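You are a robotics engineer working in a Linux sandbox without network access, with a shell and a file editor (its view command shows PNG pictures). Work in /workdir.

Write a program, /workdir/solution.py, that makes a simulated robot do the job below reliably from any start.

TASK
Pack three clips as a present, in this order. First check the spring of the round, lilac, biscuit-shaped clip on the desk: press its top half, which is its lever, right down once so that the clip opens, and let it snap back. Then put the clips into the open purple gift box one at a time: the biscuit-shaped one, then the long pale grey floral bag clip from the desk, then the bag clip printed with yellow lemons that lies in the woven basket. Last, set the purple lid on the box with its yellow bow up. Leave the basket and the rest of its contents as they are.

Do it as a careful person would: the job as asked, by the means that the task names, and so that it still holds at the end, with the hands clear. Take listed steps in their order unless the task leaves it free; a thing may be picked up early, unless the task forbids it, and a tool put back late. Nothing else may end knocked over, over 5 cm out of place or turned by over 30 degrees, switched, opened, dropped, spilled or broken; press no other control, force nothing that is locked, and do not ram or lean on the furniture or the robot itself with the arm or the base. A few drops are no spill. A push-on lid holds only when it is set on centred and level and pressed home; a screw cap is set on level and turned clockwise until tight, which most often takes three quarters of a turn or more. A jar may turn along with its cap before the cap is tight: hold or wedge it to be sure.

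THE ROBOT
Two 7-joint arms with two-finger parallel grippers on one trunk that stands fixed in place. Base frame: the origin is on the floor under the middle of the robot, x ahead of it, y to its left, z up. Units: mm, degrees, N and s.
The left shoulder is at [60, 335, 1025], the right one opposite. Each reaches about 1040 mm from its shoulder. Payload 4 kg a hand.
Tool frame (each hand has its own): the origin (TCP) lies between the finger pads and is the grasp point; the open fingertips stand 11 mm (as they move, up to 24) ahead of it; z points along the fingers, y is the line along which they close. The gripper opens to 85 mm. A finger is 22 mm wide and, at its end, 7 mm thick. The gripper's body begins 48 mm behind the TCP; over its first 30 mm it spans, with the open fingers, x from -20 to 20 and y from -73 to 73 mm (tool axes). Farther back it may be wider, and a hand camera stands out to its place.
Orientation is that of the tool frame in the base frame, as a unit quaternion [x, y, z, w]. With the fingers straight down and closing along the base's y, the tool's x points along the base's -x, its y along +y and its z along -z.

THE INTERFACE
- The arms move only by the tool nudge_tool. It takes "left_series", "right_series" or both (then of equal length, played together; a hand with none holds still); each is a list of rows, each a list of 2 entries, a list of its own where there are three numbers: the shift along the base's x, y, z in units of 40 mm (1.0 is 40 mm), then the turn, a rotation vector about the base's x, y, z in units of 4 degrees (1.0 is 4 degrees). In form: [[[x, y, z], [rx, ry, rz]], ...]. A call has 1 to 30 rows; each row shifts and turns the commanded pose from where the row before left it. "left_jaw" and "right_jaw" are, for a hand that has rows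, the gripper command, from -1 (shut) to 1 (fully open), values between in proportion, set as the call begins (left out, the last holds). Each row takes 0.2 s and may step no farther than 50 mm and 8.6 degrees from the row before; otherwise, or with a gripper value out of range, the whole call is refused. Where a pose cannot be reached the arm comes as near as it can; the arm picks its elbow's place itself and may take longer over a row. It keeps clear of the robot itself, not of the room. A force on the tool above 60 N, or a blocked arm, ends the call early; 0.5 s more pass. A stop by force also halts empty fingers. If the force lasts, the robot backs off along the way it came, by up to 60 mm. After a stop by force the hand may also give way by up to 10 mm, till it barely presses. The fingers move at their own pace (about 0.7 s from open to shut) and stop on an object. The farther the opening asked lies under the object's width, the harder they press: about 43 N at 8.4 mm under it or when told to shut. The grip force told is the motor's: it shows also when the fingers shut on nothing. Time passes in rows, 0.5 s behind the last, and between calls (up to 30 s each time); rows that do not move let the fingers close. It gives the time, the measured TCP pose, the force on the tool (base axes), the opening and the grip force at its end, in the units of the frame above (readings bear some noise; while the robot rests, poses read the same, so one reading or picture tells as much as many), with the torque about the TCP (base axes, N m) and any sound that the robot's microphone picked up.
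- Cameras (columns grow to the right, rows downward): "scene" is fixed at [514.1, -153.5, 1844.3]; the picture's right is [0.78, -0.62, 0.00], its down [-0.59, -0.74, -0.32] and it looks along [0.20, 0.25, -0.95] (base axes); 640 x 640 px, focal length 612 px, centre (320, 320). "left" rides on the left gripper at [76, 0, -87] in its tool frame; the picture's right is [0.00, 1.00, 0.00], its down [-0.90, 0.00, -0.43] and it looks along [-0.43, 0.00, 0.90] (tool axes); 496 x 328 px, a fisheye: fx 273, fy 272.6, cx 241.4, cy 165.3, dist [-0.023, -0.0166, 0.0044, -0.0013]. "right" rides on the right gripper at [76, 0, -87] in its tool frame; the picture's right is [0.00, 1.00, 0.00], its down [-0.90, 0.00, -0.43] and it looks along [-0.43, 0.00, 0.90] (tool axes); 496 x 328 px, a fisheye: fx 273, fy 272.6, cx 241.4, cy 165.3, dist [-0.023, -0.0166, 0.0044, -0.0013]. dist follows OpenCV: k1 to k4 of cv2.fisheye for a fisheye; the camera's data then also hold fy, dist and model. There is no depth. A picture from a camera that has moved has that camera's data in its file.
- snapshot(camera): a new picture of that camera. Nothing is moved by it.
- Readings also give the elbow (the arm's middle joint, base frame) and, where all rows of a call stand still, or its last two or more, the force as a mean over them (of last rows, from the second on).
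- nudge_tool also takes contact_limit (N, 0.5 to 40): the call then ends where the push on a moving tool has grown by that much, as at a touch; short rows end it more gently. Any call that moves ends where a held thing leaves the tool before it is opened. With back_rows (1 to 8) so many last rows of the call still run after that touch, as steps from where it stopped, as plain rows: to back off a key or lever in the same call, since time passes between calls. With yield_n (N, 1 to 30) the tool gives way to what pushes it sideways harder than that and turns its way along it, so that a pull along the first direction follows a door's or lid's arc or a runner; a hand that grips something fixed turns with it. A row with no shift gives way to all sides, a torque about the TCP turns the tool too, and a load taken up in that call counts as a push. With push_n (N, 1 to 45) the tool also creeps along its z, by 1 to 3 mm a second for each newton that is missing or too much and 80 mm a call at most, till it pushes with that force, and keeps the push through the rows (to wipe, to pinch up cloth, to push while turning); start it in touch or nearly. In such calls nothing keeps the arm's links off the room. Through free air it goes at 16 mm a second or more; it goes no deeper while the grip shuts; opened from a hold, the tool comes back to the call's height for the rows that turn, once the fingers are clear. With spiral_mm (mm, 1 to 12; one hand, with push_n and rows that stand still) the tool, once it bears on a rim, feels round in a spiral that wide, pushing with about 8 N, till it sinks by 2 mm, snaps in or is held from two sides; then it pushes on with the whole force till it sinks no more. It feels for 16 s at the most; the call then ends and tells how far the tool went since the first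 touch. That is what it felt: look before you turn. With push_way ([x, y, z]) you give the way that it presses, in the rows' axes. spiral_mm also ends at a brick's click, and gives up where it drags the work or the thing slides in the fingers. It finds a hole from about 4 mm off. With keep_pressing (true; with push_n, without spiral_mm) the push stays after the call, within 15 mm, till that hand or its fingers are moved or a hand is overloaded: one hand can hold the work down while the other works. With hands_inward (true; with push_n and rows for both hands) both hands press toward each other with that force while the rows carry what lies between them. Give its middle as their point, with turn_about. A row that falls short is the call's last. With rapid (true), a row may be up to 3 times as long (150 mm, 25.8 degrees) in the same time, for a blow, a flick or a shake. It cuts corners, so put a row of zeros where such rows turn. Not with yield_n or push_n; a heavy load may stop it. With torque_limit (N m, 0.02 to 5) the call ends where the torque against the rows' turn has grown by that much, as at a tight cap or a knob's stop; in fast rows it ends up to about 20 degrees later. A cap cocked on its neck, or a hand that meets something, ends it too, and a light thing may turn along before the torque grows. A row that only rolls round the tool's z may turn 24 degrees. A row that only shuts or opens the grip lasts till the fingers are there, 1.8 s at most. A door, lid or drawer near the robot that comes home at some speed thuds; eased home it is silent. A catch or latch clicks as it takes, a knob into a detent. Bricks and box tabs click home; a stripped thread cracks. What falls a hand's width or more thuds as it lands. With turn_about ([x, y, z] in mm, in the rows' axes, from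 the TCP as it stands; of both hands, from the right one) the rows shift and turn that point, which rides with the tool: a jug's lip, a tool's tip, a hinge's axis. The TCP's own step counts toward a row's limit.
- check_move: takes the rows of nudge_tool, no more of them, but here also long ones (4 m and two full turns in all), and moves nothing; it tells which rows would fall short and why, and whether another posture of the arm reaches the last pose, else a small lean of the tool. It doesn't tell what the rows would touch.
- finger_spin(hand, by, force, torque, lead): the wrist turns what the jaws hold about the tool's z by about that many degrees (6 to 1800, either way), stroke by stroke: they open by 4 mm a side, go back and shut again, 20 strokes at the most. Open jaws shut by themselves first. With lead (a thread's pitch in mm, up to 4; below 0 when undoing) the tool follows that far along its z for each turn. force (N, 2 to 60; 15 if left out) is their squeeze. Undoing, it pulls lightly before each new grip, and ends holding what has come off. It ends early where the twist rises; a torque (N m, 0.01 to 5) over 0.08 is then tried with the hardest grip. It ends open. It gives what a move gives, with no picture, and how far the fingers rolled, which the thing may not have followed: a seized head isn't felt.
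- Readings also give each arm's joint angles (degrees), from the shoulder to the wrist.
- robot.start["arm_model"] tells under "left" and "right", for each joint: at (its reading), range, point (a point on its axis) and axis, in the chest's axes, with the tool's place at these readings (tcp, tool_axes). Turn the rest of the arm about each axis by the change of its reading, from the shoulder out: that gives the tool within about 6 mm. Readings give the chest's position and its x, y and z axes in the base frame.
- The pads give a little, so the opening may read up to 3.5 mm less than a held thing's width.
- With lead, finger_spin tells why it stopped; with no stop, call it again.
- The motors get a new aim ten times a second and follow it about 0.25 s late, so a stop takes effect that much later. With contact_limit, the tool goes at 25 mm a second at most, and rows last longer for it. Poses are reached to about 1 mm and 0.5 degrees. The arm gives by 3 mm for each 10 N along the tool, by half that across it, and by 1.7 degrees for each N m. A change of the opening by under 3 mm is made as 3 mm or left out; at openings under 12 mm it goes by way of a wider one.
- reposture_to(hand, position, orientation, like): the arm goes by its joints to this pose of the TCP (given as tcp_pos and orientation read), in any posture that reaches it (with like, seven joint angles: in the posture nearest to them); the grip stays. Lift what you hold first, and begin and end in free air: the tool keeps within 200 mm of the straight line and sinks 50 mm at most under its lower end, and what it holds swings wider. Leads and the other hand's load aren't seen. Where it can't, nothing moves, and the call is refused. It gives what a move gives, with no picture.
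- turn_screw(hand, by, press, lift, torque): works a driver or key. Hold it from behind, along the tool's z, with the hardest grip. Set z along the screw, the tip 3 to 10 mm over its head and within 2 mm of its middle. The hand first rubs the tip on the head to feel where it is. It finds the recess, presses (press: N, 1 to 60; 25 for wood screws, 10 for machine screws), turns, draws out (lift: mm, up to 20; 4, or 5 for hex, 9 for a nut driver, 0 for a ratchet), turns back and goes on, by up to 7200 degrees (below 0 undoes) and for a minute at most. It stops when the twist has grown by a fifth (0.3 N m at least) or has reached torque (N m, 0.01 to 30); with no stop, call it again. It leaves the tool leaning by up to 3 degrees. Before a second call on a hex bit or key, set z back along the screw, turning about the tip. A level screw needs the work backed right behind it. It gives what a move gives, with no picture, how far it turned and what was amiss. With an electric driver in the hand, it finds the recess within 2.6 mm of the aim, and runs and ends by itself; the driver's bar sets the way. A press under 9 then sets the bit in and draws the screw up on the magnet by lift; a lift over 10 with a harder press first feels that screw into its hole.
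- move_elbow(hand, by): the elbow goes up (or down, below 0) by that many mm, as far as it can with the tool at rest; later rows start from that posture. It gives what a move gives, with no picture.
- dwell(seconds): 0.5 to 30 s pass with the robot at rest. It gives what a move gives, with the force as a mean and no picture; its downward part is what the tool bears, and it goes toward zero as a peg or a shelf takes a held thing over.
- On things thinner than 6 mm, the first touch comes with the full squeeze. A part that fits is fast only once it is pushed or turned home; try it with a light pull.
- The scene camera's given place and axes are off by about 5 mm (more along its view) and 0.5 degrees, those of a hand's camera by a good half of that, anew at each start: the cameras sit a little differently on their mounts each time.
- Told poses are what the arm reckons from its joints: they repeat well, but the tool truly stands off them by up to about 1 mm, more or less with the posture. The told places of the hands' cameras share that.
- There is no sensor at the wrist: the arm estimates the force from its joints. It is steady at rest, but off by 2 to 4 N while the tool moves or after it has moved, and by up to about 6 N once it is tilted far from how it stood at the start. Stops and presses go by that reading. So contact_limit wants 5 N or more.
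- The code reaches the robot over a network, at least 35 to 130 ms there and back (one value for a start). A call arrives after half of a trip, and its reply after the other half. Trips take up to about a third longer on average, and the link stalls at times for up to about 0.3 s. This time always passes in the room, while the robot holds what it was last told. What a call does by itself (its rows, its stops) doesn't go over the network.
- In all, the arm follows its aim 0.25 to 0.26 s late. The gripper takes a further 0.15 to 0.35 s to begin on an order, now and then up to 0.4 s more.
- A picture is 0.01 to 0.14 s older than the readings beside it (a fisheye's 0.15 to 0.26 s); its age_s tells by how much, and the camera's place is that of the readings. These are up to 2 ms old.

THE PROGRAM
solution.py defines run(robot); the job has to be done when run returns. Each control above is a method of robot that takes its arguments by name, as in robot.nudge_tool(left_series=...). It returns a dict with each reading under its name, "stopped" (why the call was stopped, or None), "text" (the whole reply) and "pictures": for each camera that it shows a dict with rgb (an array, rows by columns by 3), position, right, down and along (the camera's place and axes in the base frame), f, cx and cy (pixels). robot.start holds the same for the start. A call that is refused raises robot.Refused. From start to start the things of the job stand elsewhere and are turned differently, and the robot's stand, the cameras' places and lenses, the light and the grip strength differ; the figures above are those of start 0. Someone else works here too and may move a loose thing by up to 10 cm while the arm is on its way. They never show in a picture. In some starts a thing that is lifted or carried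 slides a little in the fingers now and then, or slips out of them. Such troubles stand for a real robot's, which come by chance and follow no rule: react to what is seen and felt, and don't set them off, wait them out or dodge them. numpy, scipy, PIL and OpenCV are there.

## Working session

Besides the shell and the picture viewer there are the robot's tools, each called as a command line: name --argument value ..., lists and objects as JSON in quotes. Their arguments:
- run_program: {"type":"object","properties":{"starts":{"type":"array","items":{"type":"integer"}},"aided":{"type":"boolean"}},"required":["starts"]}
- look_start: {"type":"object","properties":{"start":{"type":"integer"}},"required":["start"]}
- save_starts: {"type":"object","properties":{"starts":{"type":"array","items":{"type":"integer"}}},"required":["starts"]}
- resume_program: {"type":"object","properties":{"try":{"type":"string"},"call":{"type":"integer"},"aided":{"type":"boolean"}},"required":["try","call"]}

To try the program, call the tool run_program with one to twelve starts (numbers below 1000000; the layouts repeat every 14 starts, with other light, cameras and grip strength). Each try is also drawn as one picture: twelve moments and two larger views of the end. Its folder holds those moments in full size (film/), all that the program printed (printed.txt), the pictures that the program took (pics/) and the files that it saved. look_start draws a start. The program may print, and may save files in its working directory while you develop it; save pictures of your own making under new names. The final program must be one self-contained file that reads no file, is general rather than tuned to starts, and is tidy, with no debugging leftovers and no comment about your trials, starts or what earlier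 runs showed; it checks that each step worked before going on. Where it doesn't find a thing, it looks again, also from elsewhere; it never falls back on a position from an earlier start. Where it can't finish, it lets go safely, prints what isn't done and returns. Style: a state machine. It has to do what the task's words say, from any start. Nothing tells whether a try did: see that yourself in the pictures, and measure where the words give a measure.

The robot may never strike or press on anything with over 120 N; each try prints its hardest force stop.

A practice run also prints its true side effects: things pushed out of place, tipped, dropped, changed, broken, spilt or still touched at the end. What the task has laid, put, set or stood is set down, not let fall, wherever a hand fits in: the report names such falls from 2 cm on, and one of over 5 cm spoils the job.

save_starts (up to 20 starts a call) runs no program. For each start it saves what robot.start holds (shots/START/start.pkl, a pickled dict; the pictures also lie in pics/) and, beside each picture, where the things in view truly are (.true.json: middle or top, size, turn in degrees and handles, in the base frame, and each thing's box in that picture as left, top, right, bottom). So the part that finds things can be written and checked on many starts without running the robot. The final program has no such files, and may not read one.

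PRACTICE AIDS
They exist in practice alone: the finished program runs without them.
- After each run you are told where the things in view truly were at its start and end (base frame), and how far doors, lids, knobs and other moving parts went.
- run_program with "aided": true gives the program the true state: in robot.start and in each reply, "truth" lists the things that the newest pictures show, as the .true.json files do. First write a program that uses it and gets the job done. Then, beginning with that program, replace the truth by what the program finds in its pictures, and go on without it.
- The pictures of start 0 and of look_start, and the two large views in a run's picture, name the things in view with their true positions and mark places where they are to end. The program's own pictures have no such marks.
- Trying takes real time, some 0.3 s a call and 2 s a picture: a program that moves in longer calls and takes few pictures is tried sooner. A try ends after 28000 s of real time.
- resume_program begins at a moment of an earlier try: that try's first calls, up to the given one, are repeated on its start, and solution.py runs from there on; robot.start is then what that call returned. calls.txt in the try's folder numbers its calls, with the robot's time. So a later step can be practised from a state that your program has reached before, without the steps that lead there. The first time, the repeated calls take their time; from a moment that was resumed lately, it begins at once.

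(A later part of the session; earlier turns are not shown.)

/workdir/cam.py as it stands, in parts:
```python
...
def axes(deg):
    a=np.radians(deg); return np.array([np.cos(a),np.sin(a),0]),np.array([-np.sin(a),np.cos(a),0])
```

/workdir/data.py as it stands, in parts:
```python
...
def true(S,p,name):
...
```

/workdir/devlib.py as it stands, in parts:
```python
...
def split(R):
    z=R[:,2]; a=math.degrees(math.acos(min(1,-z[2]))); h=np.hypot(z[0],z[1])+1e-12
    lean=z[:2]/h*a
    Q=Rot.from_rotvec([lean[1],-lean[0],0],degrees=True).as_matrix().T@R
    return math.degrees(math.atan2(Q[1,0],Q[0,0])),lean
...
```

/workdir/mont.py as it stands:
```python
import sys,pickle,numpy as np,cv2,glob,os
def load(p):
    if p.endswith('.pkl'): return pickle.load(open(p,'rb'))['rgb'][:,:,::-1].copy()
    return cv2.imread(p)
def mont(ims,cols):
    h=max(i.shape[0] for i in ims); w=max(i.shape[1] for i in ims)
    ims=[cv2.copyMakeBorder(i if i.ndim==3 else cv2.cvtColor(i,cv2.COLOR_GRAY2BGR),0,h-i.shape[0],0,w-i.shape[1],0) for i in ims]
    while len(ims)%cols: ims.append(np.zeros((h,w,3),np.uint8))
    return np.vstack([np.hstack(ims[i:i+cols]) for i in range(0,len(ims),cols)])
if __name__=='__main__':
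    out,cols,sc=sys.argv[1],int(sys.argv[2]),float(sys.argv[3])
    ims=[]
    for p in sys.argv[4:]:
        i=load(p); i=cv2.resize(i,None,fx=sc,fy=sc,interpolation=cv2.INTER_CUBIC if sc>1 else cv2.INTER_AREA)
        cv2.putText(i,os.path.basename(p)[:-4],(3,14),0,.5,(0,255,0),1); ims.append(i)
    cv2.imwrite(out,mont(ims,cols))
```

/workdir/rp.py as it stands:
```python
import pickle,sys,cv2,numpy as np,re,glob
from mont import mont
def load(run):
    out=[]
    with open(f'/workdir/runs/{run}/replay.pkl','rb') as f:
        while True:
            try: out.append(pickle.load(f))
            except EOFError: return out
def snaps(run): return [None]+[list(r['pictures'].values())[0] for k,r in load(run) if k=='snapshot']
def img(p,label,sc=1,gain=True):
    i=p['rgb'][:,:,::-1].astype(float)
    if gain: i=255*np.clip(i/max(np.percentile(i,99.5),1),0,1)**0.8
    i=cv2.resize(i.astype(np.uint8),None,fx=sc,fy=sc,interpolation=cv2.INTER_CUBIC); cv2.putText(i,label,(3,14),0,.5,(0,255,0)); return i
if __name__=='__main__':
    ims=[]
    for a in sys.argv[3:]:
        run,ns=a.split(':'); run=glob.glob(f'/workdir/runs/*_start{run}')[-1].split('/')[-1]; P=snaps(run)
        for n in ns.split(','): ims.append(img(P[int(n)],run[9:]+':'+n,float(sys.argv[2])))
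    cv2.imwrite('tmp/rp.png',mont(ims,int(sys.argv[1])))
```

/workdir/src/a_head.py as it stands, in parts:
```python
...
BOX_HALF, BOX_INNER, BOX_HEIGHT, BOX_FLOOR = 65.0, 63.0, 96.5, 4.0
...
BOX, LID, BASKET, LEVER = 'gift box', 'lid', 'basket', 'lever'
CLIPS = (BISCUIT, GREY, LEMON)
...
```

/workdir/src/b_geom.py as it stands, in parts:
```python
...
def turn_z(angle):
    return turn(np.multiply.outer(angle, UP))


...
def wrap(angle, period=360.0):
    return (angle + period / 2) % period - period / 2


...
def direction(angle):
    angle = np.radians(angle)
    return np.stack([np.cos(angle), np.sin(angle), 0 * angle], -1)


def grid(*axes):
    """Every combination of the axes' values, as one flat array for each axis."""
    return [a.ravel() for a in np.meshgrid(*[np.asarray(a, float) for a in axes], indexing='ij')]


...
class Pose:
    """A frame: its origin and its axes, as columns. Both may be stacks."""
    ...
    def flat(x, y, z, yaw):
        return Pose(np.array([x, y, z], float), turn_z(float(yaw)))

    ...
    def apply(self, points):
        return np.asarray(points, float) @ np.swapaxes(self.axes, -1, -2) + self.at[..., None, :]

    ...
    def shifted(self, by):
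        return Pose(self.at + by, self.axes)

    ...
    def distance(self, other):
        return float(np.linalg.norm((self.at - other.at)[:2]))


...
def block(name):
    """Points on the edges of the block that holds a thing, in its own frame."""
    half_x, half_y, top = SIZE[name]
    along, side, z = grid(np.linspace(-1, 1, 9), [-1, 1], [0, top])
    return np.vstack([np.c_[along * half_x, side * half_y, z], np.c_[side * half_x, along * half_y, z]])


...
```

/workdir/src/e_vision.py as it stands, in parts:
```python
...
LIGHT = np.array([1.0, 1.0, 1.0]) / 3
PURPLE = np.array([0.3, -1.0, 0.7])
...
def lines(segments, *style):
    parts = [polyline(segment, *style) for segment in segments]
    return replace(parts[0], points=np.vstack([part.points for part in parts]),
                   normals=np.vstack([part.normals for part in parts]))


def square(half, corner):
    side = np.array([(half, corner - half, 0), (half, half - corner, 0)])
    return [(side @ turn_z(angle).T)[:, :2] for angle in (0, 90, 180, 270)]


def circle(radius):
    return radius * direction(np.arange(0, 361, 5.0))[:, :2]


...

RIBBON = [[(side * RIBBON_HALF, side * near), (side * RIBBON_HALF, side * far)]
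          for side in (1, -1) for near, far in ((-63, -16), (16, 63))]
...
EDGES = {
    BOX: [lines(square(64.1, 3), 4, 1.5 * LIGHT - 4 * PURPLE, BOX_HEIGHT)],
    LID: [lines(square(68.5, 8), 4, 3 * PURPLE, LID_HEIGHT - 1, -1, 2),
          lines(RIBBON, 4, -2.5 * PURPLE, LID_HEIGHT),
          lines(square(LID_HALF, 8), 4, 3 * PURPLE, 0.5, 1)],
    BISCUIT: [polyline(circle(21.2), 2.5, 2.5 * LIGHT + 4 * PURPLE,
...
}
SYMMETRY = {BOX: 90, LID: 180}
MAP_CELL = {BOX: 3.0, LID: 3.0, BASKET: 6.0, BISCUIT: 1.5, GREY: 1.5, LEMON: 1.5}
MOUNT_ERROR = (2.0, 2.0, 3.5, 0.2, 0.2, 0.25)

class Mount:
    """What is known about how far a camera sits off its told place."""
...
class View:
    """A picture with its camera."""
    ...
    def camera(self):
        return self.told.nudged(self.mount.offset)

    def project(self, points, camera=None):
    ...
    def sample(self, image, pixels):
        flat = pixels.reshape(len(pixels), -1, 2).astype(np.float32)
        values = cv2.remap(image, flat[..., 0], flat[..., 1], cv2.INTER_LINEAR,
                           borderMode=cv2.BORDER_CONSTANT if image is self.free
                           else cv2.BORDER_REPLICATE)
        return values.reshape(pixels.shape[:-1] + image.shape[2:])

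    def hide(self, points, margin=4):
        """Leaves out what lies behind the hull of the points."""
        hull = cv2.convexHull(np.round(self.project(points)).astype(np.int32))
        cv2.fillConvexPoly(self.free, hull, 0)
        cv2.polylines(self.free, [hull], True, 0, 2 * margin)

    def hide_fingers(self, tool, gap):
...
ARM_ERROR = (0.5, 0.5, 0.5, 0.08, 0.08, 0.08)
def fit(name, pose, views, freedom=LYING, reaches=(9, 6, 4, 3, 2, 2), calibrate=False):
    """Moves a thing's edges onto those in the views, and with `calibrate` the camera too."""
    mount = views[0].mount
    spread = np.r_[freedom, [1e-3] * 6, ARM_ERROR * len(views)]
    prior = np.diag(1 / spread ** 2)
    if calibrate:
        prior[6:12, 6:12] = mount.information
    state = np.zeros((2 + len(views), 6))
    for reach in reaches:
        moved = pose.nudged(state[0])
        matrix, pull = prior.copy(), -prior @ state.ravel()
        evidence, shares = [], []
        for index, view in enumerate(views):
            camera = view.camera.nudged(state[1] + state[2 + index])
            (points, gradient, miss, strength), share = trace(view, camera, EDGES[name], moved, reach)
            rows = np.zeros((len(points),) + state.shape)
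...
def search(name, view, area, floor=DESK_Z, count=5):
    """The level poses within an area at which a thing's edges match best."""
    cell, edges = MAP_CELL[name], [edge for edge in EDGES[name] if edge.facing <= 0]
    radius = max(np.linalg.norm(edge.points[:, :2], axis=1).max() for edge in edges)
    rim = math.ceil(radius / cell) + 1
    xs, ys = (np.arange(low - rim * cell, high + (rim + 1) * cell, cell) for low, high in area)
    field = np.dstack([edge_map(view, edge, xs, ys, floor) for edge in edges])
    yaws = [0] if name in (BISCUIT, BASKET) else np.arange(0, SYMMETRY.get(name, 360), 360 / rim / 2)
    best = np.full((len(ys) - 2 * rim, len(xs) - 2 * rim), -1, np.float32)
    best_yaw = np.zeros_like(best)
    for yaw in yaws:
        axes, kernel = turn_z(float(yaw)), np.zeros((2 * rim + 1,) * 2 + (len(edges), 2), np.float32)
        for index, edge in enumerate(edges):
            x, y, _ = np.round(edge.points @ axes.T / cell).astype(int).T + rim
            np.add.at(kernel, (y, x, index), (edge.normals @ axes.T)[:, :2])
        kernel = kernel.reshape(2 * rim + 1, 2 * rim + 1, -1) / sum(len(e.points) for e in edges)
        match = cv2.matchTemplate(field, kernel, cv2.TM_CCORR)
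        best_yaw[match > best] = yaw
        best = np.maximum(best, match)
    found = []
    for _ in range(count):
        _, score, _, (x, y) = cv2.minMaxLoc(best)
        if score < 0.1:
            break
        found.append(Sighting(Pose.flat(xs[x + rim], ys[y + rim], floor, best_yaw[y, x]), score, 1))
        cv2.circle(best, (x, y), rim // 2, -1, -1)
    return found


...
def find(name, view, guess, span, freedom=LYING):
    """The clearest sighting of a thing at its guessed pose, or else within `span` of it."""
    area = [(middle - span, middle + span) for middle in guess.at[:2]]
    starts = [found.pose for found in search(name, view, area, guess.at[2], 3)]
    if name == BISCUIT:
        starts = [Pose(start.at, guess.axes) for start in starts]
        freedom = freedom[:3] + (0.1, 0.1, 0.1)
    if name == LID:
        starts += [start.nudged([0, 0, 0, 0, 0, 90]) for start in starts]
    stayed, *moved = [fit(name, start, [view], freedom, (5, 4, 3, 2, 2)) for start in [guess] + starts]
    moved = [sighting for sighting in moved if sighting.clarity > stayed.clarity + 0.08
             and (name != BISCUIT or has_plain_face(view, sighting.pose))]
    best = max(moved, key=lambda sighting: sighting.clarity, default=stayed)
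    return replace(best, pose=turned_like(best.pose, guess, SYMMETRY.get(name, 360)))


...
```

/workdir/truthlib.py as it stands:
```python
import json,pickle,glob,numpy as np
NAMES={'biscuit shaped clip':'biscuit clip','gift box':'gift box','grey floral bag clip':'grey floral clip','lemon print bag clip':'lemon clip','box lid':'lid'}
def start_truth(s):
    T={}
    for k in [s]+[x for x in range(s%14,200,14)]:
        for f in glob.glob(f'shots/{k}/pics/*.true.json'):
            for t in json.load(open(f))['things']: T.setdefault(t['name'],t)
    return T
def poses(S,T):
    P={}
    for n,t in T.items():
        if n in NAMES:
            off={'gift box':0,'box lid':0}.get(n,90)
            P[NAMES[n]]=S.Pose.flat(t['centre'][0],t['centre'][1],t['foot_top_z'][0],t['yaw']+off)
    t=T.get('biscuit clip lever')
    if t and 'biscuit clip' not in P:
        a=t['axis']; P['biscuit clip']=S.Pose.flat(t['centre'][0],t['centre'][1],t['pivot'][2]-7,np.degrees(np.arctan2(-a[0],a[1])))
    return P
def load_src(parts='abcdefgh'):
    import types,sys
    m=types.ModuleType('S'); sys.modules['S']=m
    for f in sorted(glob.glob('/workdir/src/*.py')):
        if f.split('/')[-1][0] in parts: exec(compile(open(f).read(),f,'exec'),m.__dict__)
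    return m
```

```bash
cd /workdir && cp -r src tmp/src_v1 && cat > rlib.py <<'E'
import pickle,glob,json,numpy as np,cv2
from truthlib import load_src,NAMES
from mont import mont
import rp
S=load_src('abcde'); np.set_printoptions(precision=2,suppress=True,linewidth=200)
def truth(s):
    T={}
    for f in glob.glob(f'shots/{s}/pics/*.true.json'):
        for t in json.load(open(f))['things']: T.setdefault(t['name'],t)
    P={}
    for n,t in T.items():
        if n in NAMES: P[NAMES[n]]=S.Pose.flat(t['centre'][0],t['centre'][1],t['foot_top_z'][0],t['yaw']+{'gift box':0,'box lid':0}.get(n,90))
    t=T.get('biscuit clip lever')
    if t:
        a=t['axis']; P[S.BISCUIT]=S.Pose.flat(t['pivot'][0],t['pivot'][1],t['pivot'][2]-7,np.degrees(np.arctan2(-a[0],a[1])))
    return P
def mkview(rep,cam,M):
    p=rep['pictures'][cam]; v=S.View(p,M[cam]); v.p=p; v.cam=cam
    if cam!='scene':
        v.tool=S.Pose(np.array(rep[cam+'_tcp_pos'],float),S.Rotation.from_quat(rep[cam+'_orientation']).as_matrix())
        v.hide_fingers(v.tool,rep[cam+'_finger_gap'])
    return v
def mounts(): return {k:S.Mount() for k in('left','right','scene')}
def replay_views(s,M,upto=999):
    run=glob.glob(f'/workdir/runs/*_start{s}')[-1].split('/')[-1]; out=[None]; last=None
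    for k,r in rp.load(run):
        if k=='snapshot':
            cam=list(r['pictures'])[0]; v=mkview({**last,**r},cam,M); v.id=f'{s}:{len(out)}'; out.append(v)
            if len(out)>upto: break
        else: last=r
    return out
def shot_views(s,M):
    r=pickle.load(open(f'shots/{s}/start.pkl','rb')); out={}
    for c in r['pictures']: out[c]=mkview(r,c,M); out[c].id=f'{s}:{c}'
    return out
def shots(): return sorted(int(d.split('/')[-1]) for d in glob.glob('shots/*'))
def err(name,a,b): return np.r_[(a.at-b.at)[:2],S.wrap(a.yaw-b.yaw,S.SYMMETRY.get(name,360))]
def draw(v,items,sc=2,crop=None):
    i=v.p['rgb'][:,:,::-1].astype(float); x0=y0=0
    if crop is not None:
        c,h=crop; x0,y0=np.round(v.project(c)).astype(int)-h
        i=cv2.warpAffine(i,np.array([[1,0,-x0],[0,1,-y0]],float),(2*h,2*h))
    i=np.clip(i*min(5,255/max(np.percentile(i,99),1)),0,255).astype(np.uint8)
    i=cv2.resize(i,None,fx=sc,fy=sc,interpolation=cv2.INTER_CUBIC)
    for name,pose,col in items:
        for e in S.EDGES[name]:
            for u in (v.project(pose.apply(e.points))-[x0,y0]+.5)*sc-.5: cv2.circle(i,tuple(np.round(u*8).astype(int).tolist()),8,col,-1,cv2.LINE_AA,3)
    cv2.putText(i,v.id,(2,12),0,.4,(0,255,0)); return i
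E
cat > t_prof.py <<'E'
from rlib import *
import matplotlib; matplotlib.use('Agg'); import matplotlib.pyplot as plt
fig,ax=plt.subplots(6,4,figsize=(18,15))
for row,(s,n) in enumerate([(107,2),(110,2),(104,6),(104,5),(106,1),(110,1)]):
    M=mounts(); v=replay_views(s,M,n)[n]; t=truth(s)[S.BOX]
    f=S.fit(S.BOX,t,[v],reaches=(12,9,6,4,3,2,2) if n>1 else (4,3,2,2)); g=S.fit(S.BOX,t,[v],(30,30,5,.1,.1,30),reaches=(12,9,6,4,3,2,2) if n>1 else (4,3,2,2))
    print(s,n,f.score,g.score,g.pose.at-t.at)
    for k in range(4):
        a=np.arange(-55,56,1.0); d=np.arange(50,78,0.25)
        P=np.stack(np.broadcast_arrays(d[:,None],a,S.BOX_HEIGHT),-1)@S.turn_z(90.*k).T
        c=np.log(v.sample(v.rgb,v.project(g.pose.apply(P)))).mean(1)
        L=c@S.LIGHT; ax[row,k].plot(d,L-L[0],'k',d,4*(c@S.PURPLE),'m',d,2*(c@S.COOL),'c',d,2*(c@S.YELLOW),'y'); ax[row,k].grid(); ax[row,k].set_title(v.id)
plt.tight_layout(); plt.savefig('tmp/prof.png',dpi=80)
E
python t_prof.py
```

```text
Traceback (most recent call last):
  File "/workdir/t_prof.py", line 2, in <module>
    import matplotlib; matplotlib.use('Agg'); import matplotlib.pyplot as plt
    ^^^^^^^^^^^^^^^^^
ModuleNotFoundError: No module named 'matplotlib'
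```

```bash
cd /workdir && cat > t_prof.py <<'E'
from rlib import *
ims=[]
for row,(s,n) in enumerate([(107,2),(110,2),(104,6),(104,5),(106,1),(110,1)]):
    M=mounts(); v=replay_views(s,M,n)[n]; t=truth(s)[S.BOX]
    f=S.fit(S.BOX,t,[v],reaches=(12,9,6,4,3,2,2) if n>1 else (4,3,2,2)); g=S.fit(S.BOX,t,[v],(30,30,5,.1,.1,30),reaches=(12,9,6,4,3,2,2) if n>1 else (4,3,2,2))
    print(s,n,'%.2f %.2f'%(f.score,g.score),g.pose.at-t.at)
    for k in range(4):
        a=np.arange(-55,56,1.0); d=np.arange(50,78,0.25)
        P=np.stack(np.broadcast_arrays(d[:,None],a,S.BOX_HEIGHT),-1)@S.turn_z(90.*k).T
        c=np.log(v.sample(v.rgb,v.project(g.pose.apply(P)))).mean(1)
        L=c@S.LIGHT; im=np.full((200,336,3),255,np.uint8)
        for y in np.arange(-1,1.1,.5): cv2.line(im,(0,int(100-y*90)),(336,int(100-y*90)),(220,220,220))
        cv2.line(im,(int(14.1*12),0),(int(14.1*12),200),(200,200,200))
        for y,col in((L-L[30],(0,0,0)),(4*(c@S.PURPLE),(255,0,255)),(2*(c@S.COOL),(200,200,0)),(2*(c@S.YELLOW),(0,180,220))):
            cv2.polylines(im,[np.c_[(d-50)*12,100-y*90].astype(np.int32)],False,col,1,cv2.LINE_AA)
        cv2.putText(im,v.id,(2,12),0,.4,(0,0,0)); im[:,-1]=0; im[-1]=0; ims.append(im)
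cv2.imwrite('tmp/prof.png',mont(ims,4))
E
python t_prof.py
```

```text
107 2 0.53 0.63 [ 3.94 -0.74  5.36]
110 2 0.48 0.71 [-2.4  -2.19 -8.08]
104 6 0.47 0.78 [ 5.15 -1.05 -9.39]
104 5 0.81 0.83 [0.71 2.11 2.85]
106 1 0.56 0.57 [-5.44 -2.13 -2.28]
110 1 0.61 0.62 [-5.15  6.76  2.66]
```

View /workdir/tmp/prof.png

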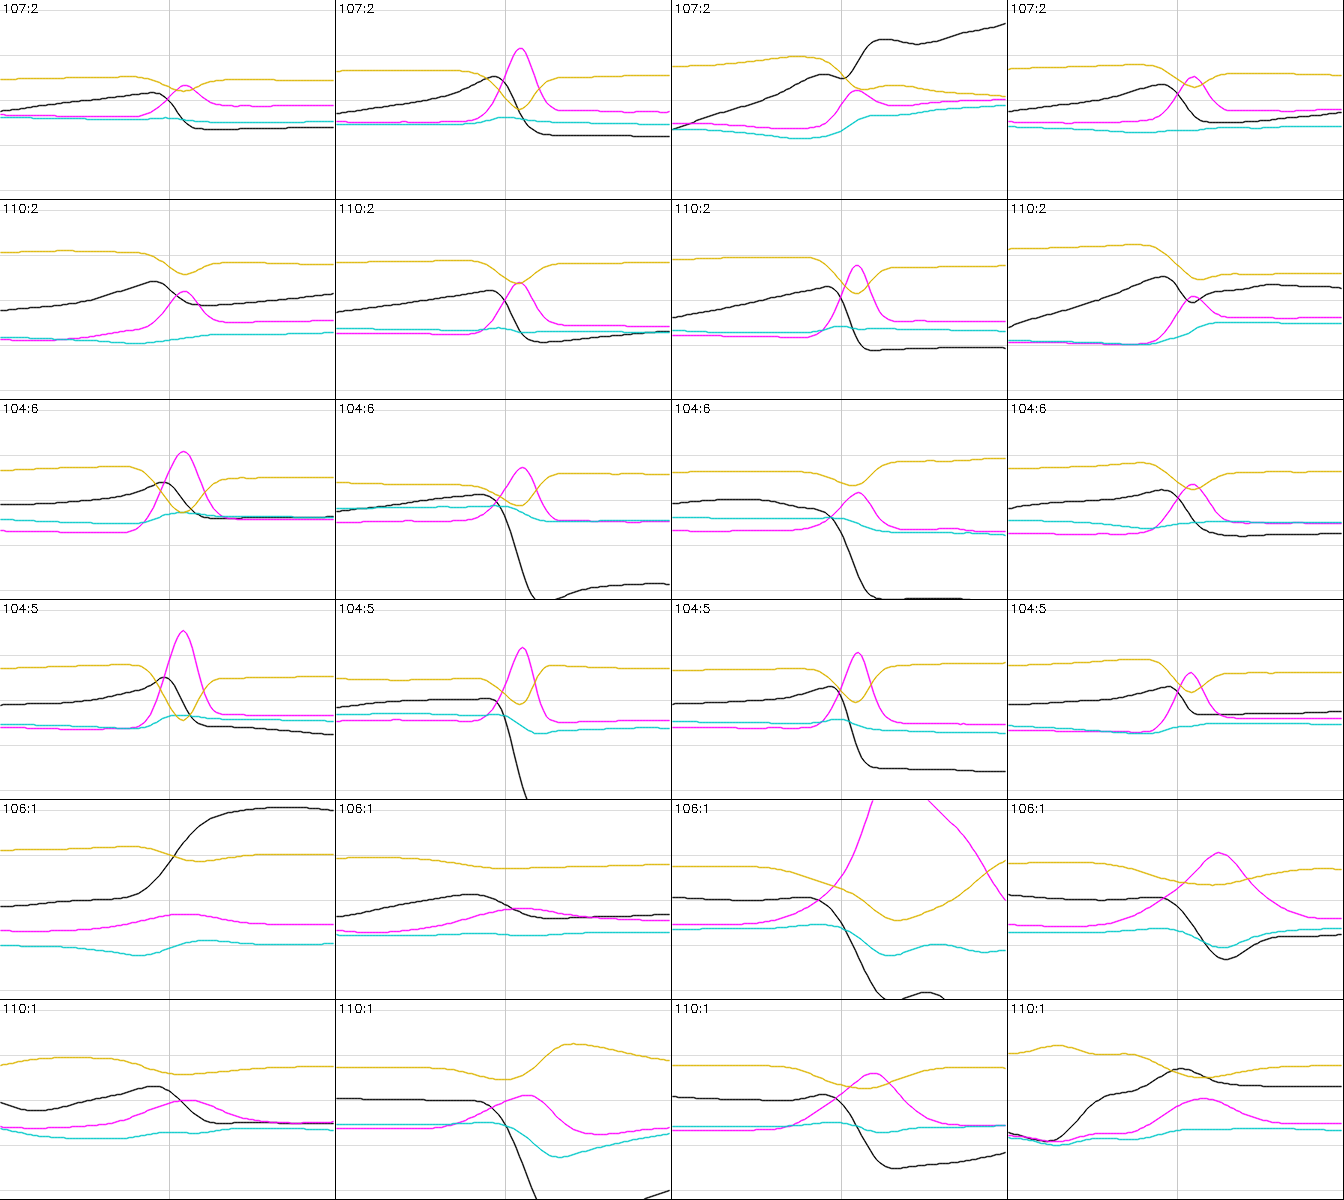

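```bash
cd /workdir && python - <<'E'
import re
p='src/e_vision.py'; s=open(p).read()
s=s.replace("""    BOX: [lines(square(64.1, 3), 4, 1.5 * LIGHT - 4 * PURPLE, BOX_HEIGHT)],
""","""    BOX: box_rim(1.1),
""")
s=s.replace("""RIBBON = [[""","""def box_rim(half_width):
    \"\"\"Both flanks of the purple line round the box's mouth.\"\"\"
    return [lines(square(BOX_HALF + 0.3 - half_width, 4), 4, 0.5 * LIGHT - 9 * PURPLE, BOX_HEIGHT),
            lines(square(BOX_HALF + 0.3 + half_width, 4), 4, 9 * PURPLE, BOX_HEIGHT, -1)]


RIBBON = [[""")
s=s.replace("""SYMMETRY = {BOX""","""BLURRED_EDGES = {**EDGES, BOX: box_rim(3.3)}
SYMMETRY = {BOX""")
s=s.replace("cell, edges = MAP_CELL[name], [edge for edge in EDGES[name] if edge.facing <= 0]","cell, edges = MAP_CELL[name], [edge for edge in BLURRED_EDGES[name] if edge.facing <= 0]")
s=s.replace("MOUNT_ERROR = (2.0, 2.0, 3.5, 0.2, 0.2, 0.25)","MOUNT_ERROR = (2.2, 2.2, 5.5, 0.22, 0.22, 0.25)")
s=s.replace("""    spread = np.r_[freedom, [1e-3] * 6, ARM_ERROR * len(views)]
    prior = np.diag(1 / spread ** 2)
    if calibrate:
        prior[6:12, 6:12] = mount.information
""","""    prior = np.diag(1 / np.r_[freedom, MOUNT_ERROR, ARM_ERROR * len(views)] ** 2)
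    prior[6:12, 6:12] = mount.information
""")
s=s.replace("""    stayed, *moved = [fit(name, start, [view], freedom, (5, 4, 3, 2, 2)) for start in [guess] + starts]
""","""    reaches = (5, 4, 3, 2, 2) if name in CLIPS else (10, 7, 5, 4, 3, 2, 2)
    stayed, *moved = [fit(name, start, [view], freedom, reaches) for start in [guess] + starts]
""")
open(p,'w').write(s)
E
cat > t_box.py <<'E'
from rlib import *
import sys,time
rng=np.random.default_rng(0)
B=S.BOX
if 'scene' in sys.argv:
    def sc():
        for s in range(100,116): yield s,replay_views(s,mounts(),1)[1]
        for s in shots(): yield s,shot_views(s,mounts())['scene']
    out=[]
    for s,v in sc():
        t=truth(s).get(B)
        if not t: continue
        t0=time.time(); C=S.search(B,v,S.DESK_AREA); F=[S.fit(B,c.pose,[v],reaches=(3,2,2)) for c in C]
        g=[(c.score,f.score) for c,f in zip(C,F) if c.pose.distance(t)<30][:1] or [(0,0)]; b=max([(c.score,f.score*f.seen) for c,f in zip(C,F) if c.pose.distance(t)>=30] or [(0,0)],key=sum)
        out.append((sum(g[0])-sum(b),'%s %.2f/%.2f vs %.2f/%.2f'%(v.id,*g[0],*b)))
    print('%.1fs'%(time.time()-t0)); print(' | '.join(o[1] for o in sorted(out)[:24]))
if 'hand' in sys.argv:
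    def hv():
        for s in range(100,116):
            for v in replay_views(s,mounts(),8)[1:]:
                if v.cam!='scene': yield s,v
        for s in shots():
            for c,v in shot_views(s,mounts()).items():
                if c!='scene': yield s,v
    good=[];bad=[]
    for s,v in hv():
        t=truth(s).get(B)
        if not t: continue
        f=S.fit(B,t,[v],reaches=(10,7,5,4,3,2,2))
        if f.seen>0.6:
            g=S.find(B,v,t.shifted(70*S.direction(rng.uniform(0,360))),130); good.append((g.clarity,'%s %.2f%s'%(v.id,g.clarity,'' if g.pose.distance(t)<12 else '!%.0f'%g.pose.distance(t))))
        if rng.random()<.4:
            v.hide(t.apply(S.block(B)*[1.1,1.1,1]),0); a=v.camera.at+v.camera.axes[:,2]*(760-v.camera.at[2])/v.camera.axes[2,2]
            g=S.find(B,v,S.Pose.flat(*a,0),130); bad.append((g.clarity,'%s %.2f'%(v.id,g.clarity)))
    print(len(good),'median %.2f'%np.median([g[0] for g in good]),' | '.join(o[1] for o in sorted(good)[:16])); print([o[1] for o in good if '!' in o[1]]); print('false',' | '.join(o[1] for o in sorted(bad)[-10:]))
E
(python t_box.py scene > tmp/o1 &  python t_box.py hand > tmp/o2; wait); cat tmp/o1 tmp/o2
```

```text
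0.3s
1002:scene 0.28/0.53 vs 0.46/0.68 | 113:scene 0.32/0.56 vs 0.45/0.69 | 113:1 0.33/0.57 vs 0.41/0.68 | 20:scene 0.47/0.53 vs 0.52/0.65 | 1:scene 0.27/0.61 vs 0.41/0.65 | 8:scene 0.23/0.43 vs 0.30/0.52 | 9:scene 0.30/0.51 vs 0.37/0.60 | 4:scene 0.34/0.57 vs 0.37/0.64 | 1019:scene 0.37/0.57 vs 0.36/0.65 | 1016:scene 0.35/0.46 vs 0.33/0.55 | 15:scene 0.40/0.53 vs 0.35/0.63 | 3:scene 0.36/0.56 vs 0.37/0.59 | 21:scene 0.34/0.64 vs 0.37/0.65 | 22:scene 0.29/0.46 vs 0.28/0.50 | 6:scene 0.42/0.57 vs 0.38/0.61 | 1003:scene 0.36/0.40 vs 0.25/0.51 | 107:1 0.23/0.57 vs 0.28/0.53 | 106:1 0.36/0.43 vs 0.28/0.49 | 107:scene 0.24/0.58 vs 0.27/0.53 | 106:scene 0.36/0.43 vs 0.29/0.49 | 1004:scene 0.32/0.57 vs 0.34/0.50 | 1008:scene 0.45/0.67 vs 0.40/0.66 | 10:scene 0.40/0.47 vs 0.30/0.50 | 115:scene 0.43/0.67 vs 0.38/0.63
182 median 0.62 1015:left 0.23!74 | 105:left 0.24!104 | 102:4 0.26!145 | 7:left 0.26 | 100:left 0.41!143 | 103:left 0.43!19 | 19:left 0.43 | 107:2 0.43!30 | 108:right 0.44 | 1001:left 0.44!162 | 1000:right 0.44 | 10:right 0.45 | 101:right 0.45 | 3:left 0.45 | 1014:right 0.46 | 100:right 0.46
['102:4 0.26!145', '102:5 0.56!97', '102:7 0.70!98', '102:8 0.71!98', '107:2 0.43!30', '109:4 0.73!78', '109:5 0.68!78', '109:6 0.73!77', '109:7 0.69!75', '109:8 0.75!78', '17:left 0.51!226', '100:left 0.41!143', '103:left 0.43!19', '105:left 0.24!104', '1001:left 0.44!162', '1015:left 0.23!74']
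false 14:right 0.34 | 4:right 0.35 | 7:right 0.43 | 1009:right 0.45 | 21:right 0.46 | 1012:right 0.55 | 102:right 0.55 | 109:8 0.68 | 102:8 0.69 | 109:6 0.72
```

```bash
cd /workdir && cat > t_b2.py <<'E'
from rlib import *
import sys
B=S.BOX; ims=[]
for a in sys.argv[1:]:
    s,n=a.split(':'); s=int(s)
    v=replay_views(s,mounts(),int(n))[int(n)] if n.isdigit() else shot_views(s,mounts())[n]
    t=truth(s)[B]
    area=S.DESK_AREA if v.cam=='scene' else [(m-130,m+130) for m in t.at[:2]]
    C=S.search(B,v,area,760,3); F=[S.fit(B,c.pose,[v],reaches=(3,2,2) if v.cam=='scene' else (10,7,5,4,3,2,2)) for c in C]
    print(a,[('%.2f/%.2f'%(c.score,f.score),round(f.pose.distance(t))) for c,f in zip(C,F)])
    ims.append(draw(v,[(B,f.pose,col) for f,col in zip(F,[(0,255,0),(0,255,255),(0,0,255)])],1))
cv2.imwrite('tmp/b2.png',mont(ims,3))
E
python t_b2.py 1002:scene 113:1 20:scene 107:2 1015:left 105:left 1012:right 102:right 100:left
```

```text
1002:scene [('0.46/0.68', 533), ('0.28/0.53', 10), ('0.25/0.31', 365)]
113:1 [('0.41/0.68', 332), ('0.33/0.57', 2), ('0.25/0.31', 363)]
20:scene [('0.52/0.65', 313), ('0.47/0.53', 6), ('0.24/0.31', 354)]
107:2 [('0.17/0.61', 3), ('0.13/0.21', 133), ('0.12/0.27', 42)]
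1015:left [('0.12/0.16', 136), ('0.11/0.21', 167), ('0.11/0.21', 18)]
105:left [('0.13/0.24', 168), ('0.13/0.23', 15), ('0.12/0.17', 123)]
1012:right [('0.27/0.64', 3), ('0.16/0.18', 135), ('0.13/0.25', 52)]
102:right [('0.28/0.64', 4), ('0.17/0.19', 136), ('0.12/0.29', 53)]
100:left [('0.11/0.42', 143), ('0.11/0.22', 134), ('0.10/0.27', 7)]
```

View /workdir/tmp/b2.png

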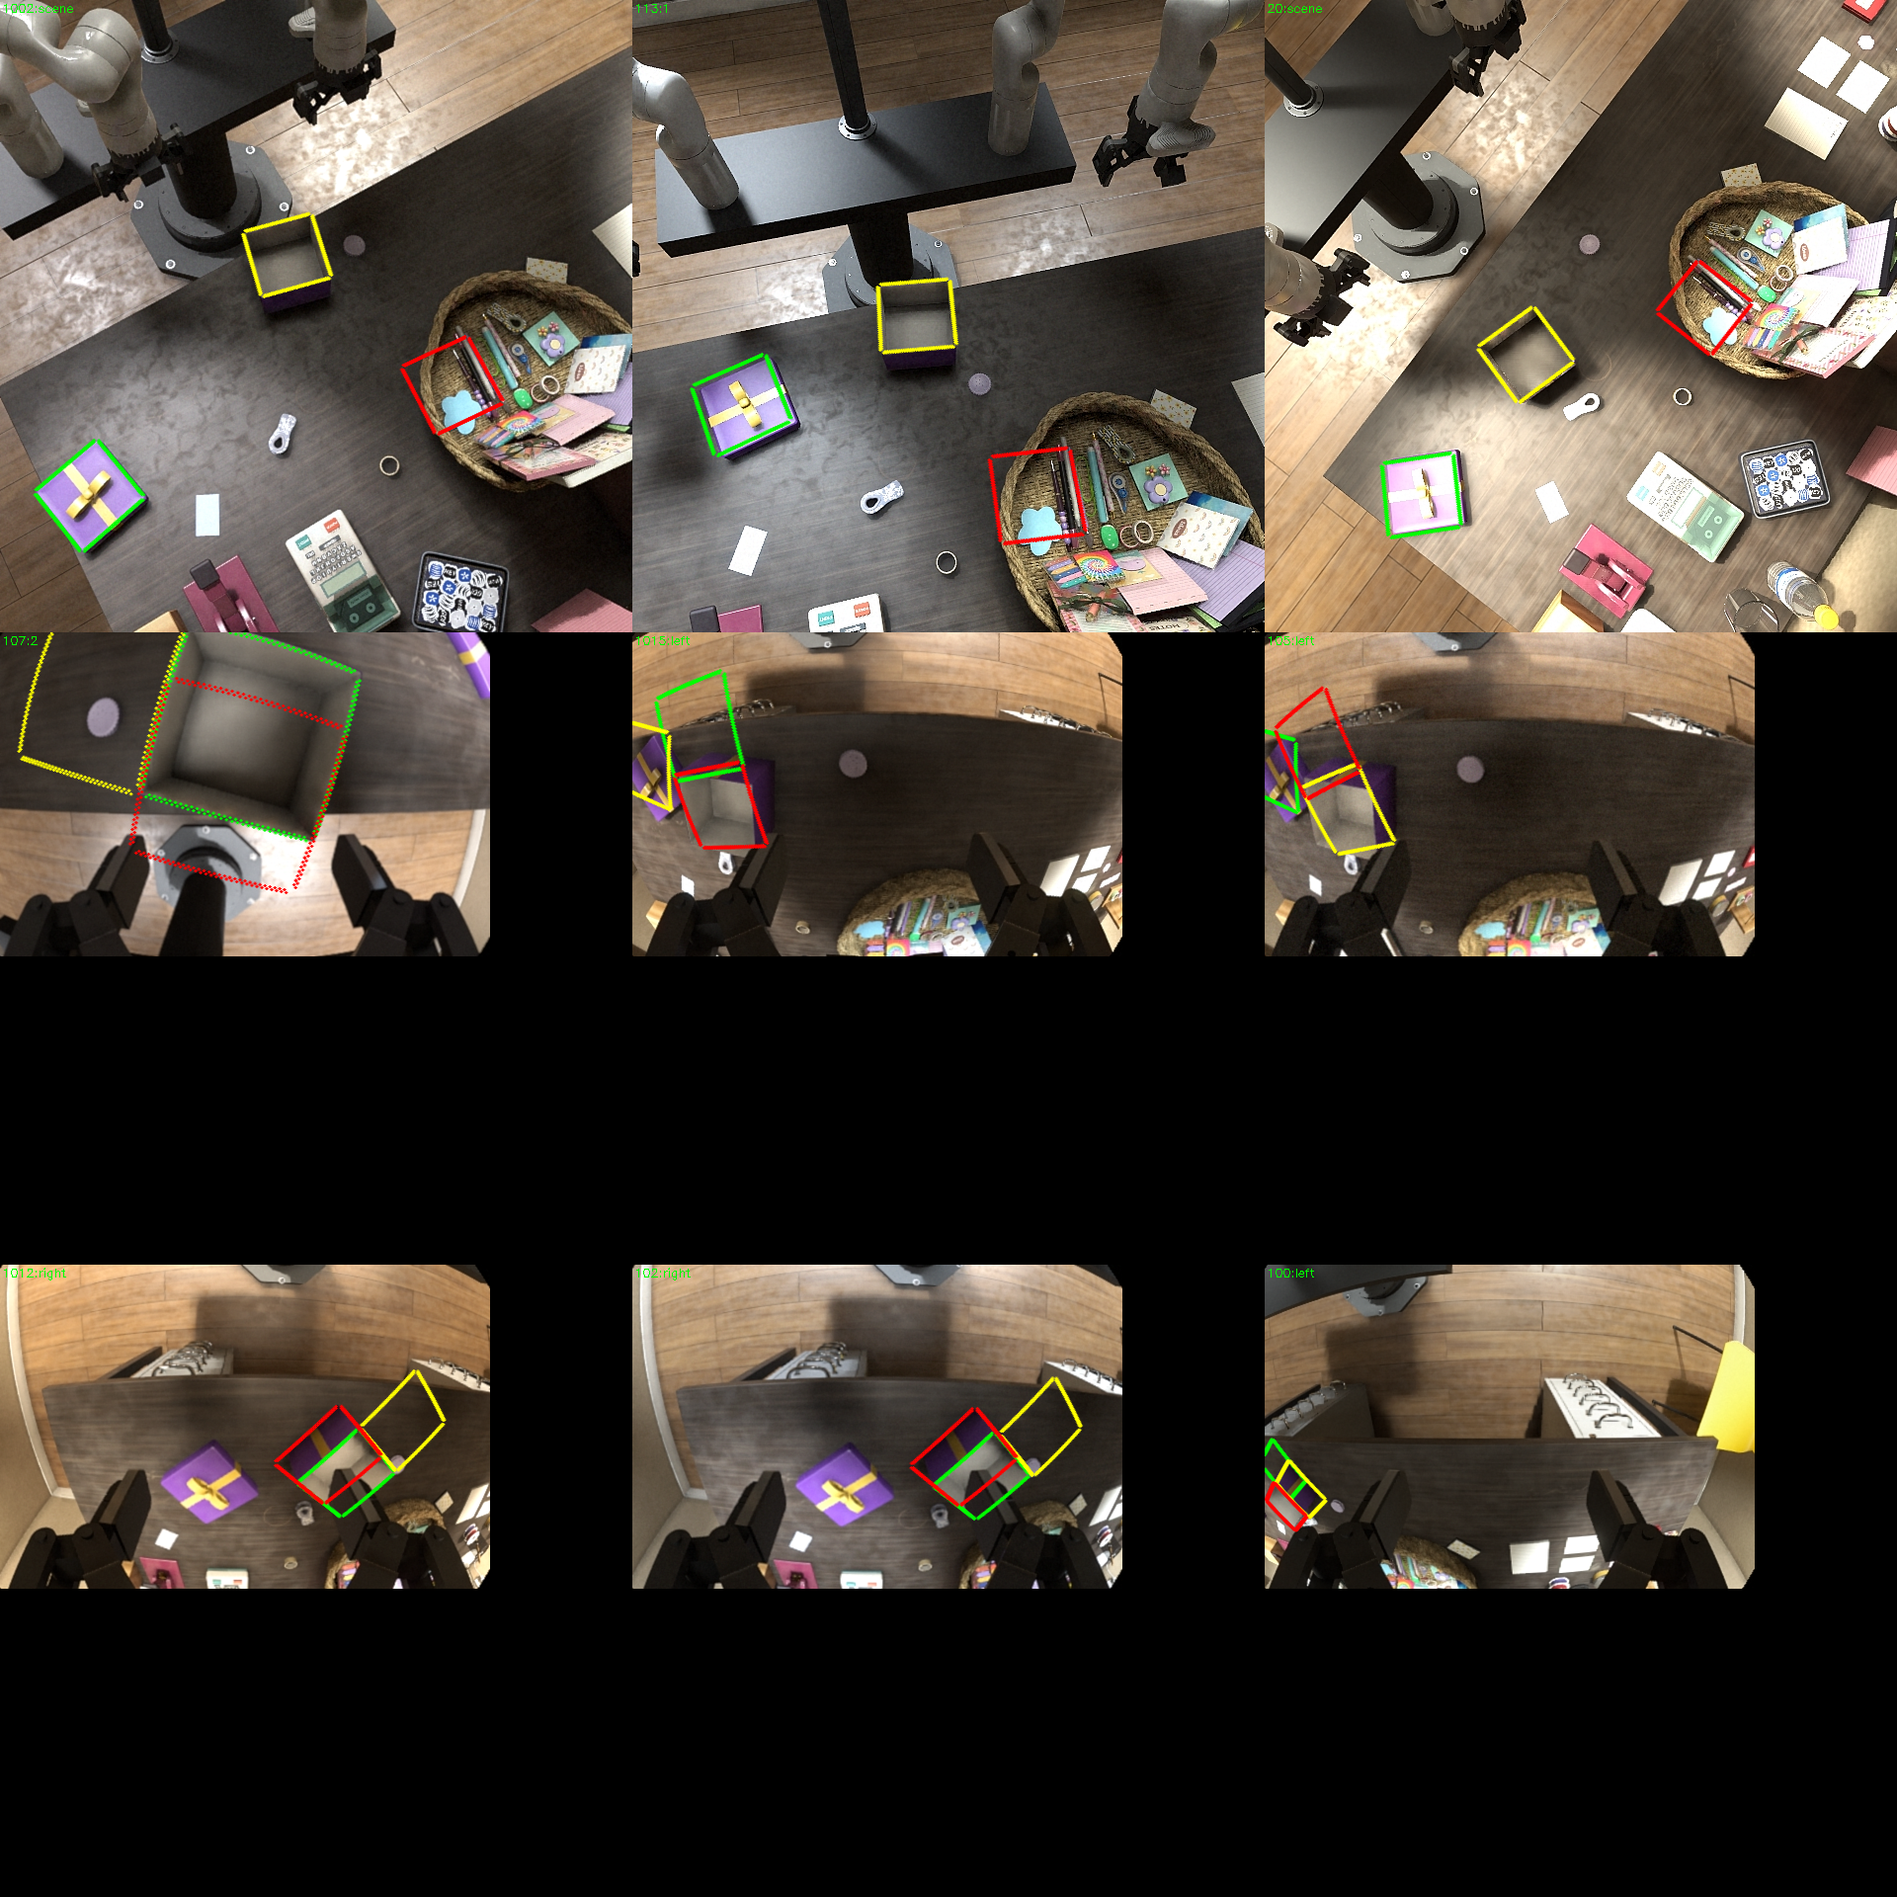

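```bash
cd /workdir && cat > t_b3.py <<'E'
from rlib import *
import sys,time
B=S.BOX
V=[]
if 'scene' in sys.argv:
    for s in range(100,116): V.append((s,replay_views(s,mounts(),1)[1]))
    for s in shots():
        if not 100<=s<116: V.append((s,shot_views(s,mounts())['scene']))
else:
    for s in range(100,116):
        if s in(102,109,106): continue
        V+=[(s,v) for v in replay_views(s,mounts(),8)[1:] if v.cam!='scene']
V=[(v,truth(s)) for s,v in V if B in truth(s) and S.LID in truth(s)]
V=[(v,T) for v,T in V if S.fit(B,T[B],[v],reaches=(2,)).seen>.7]
for cell,hw,g,l in [(3,3.3,9,.5),(3,3.3,25,1),(2,2.4,9,.5),(2,2.4,20,1),(2,2.4,40,1),(2,3,25,1),(2.5,3,25,1),(2.5,3,25,3)]:
    S.MAP_CELL[B]=cell
    S.BLURRED_EDGES[B]=[S.lines(S.square(65.3-hw,4),4,l*S.LIGHT-g*S.PURPLE,96.5),S.lines(S.square(65.3+hw,4),4,g*S.PURPLE,96.5)]
    R=[]; t0=time.time()
    for v,T in V:
        t=T[B]; C=S.search(B,v,S.DESK_AREA if v.cam=='scene' else [(m-130,m+130) for m in t.at[:2]])
        a=max([c.score for c in C if c.pose.distance(t)<20] or [0]); b=max([c.score for c in C if c.pose.distance(t)>=20 and c.pose.distance(T[S.LID])>60] or [0.1])
        R.append((a/b,a,v.id))
    R.sort(); print(cell,hw,g,l,'%.2fs'%((time.time()-t0)/len(V)),'med %.2f'%np.median([r[0] for r in R]),' '.join('%s %.2f(%.2f)'%(r[2],r[0],r[1]) for r in R[:6]),flush=True)
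E
(python t_b3.py scene > tmp/o1 &  python t_b3.py hand > tmp/o2; wait); cat tmp/o1 tmp/o2
```

```text
3 3.3 9 0.5 0.31s med 1.76 108:1 0.00(0.00) 107:1 0.98(0.23) 8:scene 1.03(0.23) 1002:scene 1.12(0.28) 22:scene 1.20(0.29) 9:scene 1.24(0.30)
3 3.3 25 1 0.30s med 1.90 108:1 0.00(0.00) 8:scene 1.02(0.27) 22:scene 1.10(0.33) 9:scene 1.18(0.34) 107:1 1.22(0.34) 1:scene 1.27(0.35)
2 2.4 9 0.5 0.80s med 1.79 108:1 0.00(0.00) 8:scene 0.00(0.00) 107:1 0.93(0.21) 9:scene 1.20(0.26) 22:scene 1.21(0.25) 1:scene 1.24(0.25)
2 2.4 20 1 0.76s med 1.91 108:1 0.00(0.00) 11:scene 0.00(0.00) 8:scene 0.00(0.00) 107:1 1.00(0.30) 22:scene 1.14(0.29) 9:scene 1.16(0.29)
2 2.4 40 1 0.66s med 1.97 108:1 0.00(0.00) 11:scene 0.00(0.00) 8:scene 0.00(0.00) 107:1 1.02(0.37) 22:scene 1.09(0.31) 9:scene 1.17(0.34)
2 3 25 1 0.76s med 2.21 108:1 0.00(0.00) 11:scene 0.00(0.00) 8:scene 0.00(0.00) 107:1 1.14(0.37) 22:scene 1.23(0.37) 9:scene 1.31(0.38)
2.5 3 25 1 0.49s med 2.01 108:1 0.00(0.00) 11:scene 0.00(0.00) 8:scene 0.00(0.00) 9:scene 1.16(0.35) 22:scene 1.22(0.34) 1:scene 1.29(0.33)
2.5 3 25 3 0.49s med 1.87 108:1 0.00(0.00) 11:scene 0.00(0.00) 8:scene 0.00(0.00) 9:scene 1.06(0.33) 1:scene 1.13(0.31) 22:scene 1.15(0.34)
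3 3.3 9 0.5 0.08s med 2.49 107:7 1.22(0.19) 107:4 1.29(0.16) 107:8 1.31(0.21) 107:2 1.33(0.17) 101:7 1.59(0.20) 101:8 1.60(0.26)
3 3.3 25 1 0.08s med 2.45 107:2 0.00(0.00) 107:7 1.27(0.28) 107:4 1.33(0.24) 107:8 1.49(0.33) 101:7 1.57(0.28) 101:8 1.65(0.36)
2 2.4 9 0.5 0.19s med 2.45 107:4 1.16(0.16) 107:7 1.20(0.20) 101:8 1.25(0.21) 107:8 1.27(0.23) 107:2 1.32(0.17) 104:7 1.34(0.25)
2 2.4 20 1 0.18s med 2.41 107:4 1.16(0.22) 104:7 1.24(0.28) 107:7 1.26(0.26) 101:8 1.29(0.27) 107:2 1.35(0.23) 101:7 1.39(0.24)
2 2.4 40 1 0.18s med 2.42 104:7 1.12(0.28) 107:4 1.23(0.27) 107:7 1.27(0.30) 110:4 1.35(0.31) 101:8 1.36(0.33) 107:2 1.40(0.29)
2 3 25 1 0.18s med 2.55 104:7 1.19(0.28) 107:7 1.24(0.29) 107:4 1.51(0.32) 101:8 1.52(0.38) 107:8 1.54(0.40) 101:7 1.55(0.29)
2.5 3 25 1 0.11s med 2.45 107:7 1.35(0.31) 107:4 1.37(0.27) 101:8 1.44(0.34) 107:2 1.51(0.28) 107:8 1.53(0.38) 104:7 1.61(0.37)
2.5 3 25 3 0.11s med 2.26 107:2 0.00(0.00) 107:4 0.00(0.00) 101:8 1.25(0.29) 107:7 1.26(0.30) 113:3 1.29(0.29) 107:8 1.40(0.38)
```

```bash
cd /workdir && python t_b2.py 108:1 8:scene 11:scene 107:1 22:scene 9:scene; grep -n -m12 -E "find|Setback|snap|gift" runs/010_start108/log.txt | cut -c1-220
```

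```text
108:1 [('0.51/0.61', 25), ('0.29/0.51', 314), ('0.23/0.31', 359)]
8:scene [('0.30/0.52', 527), ('0.23/0.43', 15), ('0.22/0.30', 358)]
11:scene [('0.39/0.57', 18), ('0.33/0.53', 349), ('0.24/0.35', 405)]
107:1 [('0.28/0.53', 403), ('0.24/0.33', 367), ('0.23/0.57', 14)]
22:scene [('0.29/0.46', 2), ('0.28/0.50', 531), ('0.24/0.36', 358)]
9:scene [('0.37/0.60', 396), ('0.30/0.51', 3), ('0.24/0.31', 387)]
4:    snap 1 scene
5:{'basket': '(1015.4 230.1 760.0 y3.6 t0.0)', 'lid': '(646.9 -482.4 760.0 y48.9 t0.0)', 'gift box': '(673.7 -164.4 760.0 y8.2 t0.0)', 'biscuit clip': '(724.5 43.0 760.0 y-0.3 t0.0)', 'grey floral clip': '(814.0 -195.2 7
8:    snap 2 right
9:      find gift box (658.9 -144.6 760.4 y7.3 t0.0) d24.8 0.77/0.93
11:    snap 3 right
12:      find gift box (661.9 -142.9 760.0 y7.4 t0.0) d3.4 0.75/1.00
14:    snap 4 right
15:      find gift box (658.7 -144.6 760.1 y7.2 t0.0) d0.1 0.79/0.85
17:    snap 5 right
18:      find gift box (659.3 -148.5 760.1 y7.4 t0.0) d4.0 0.74/1.00
19:      fit calibrate gift box (661.4 -146.0 760.0 y7.3 t0.0) d2.9 0.76/1.00
23:    snap 6 left
```

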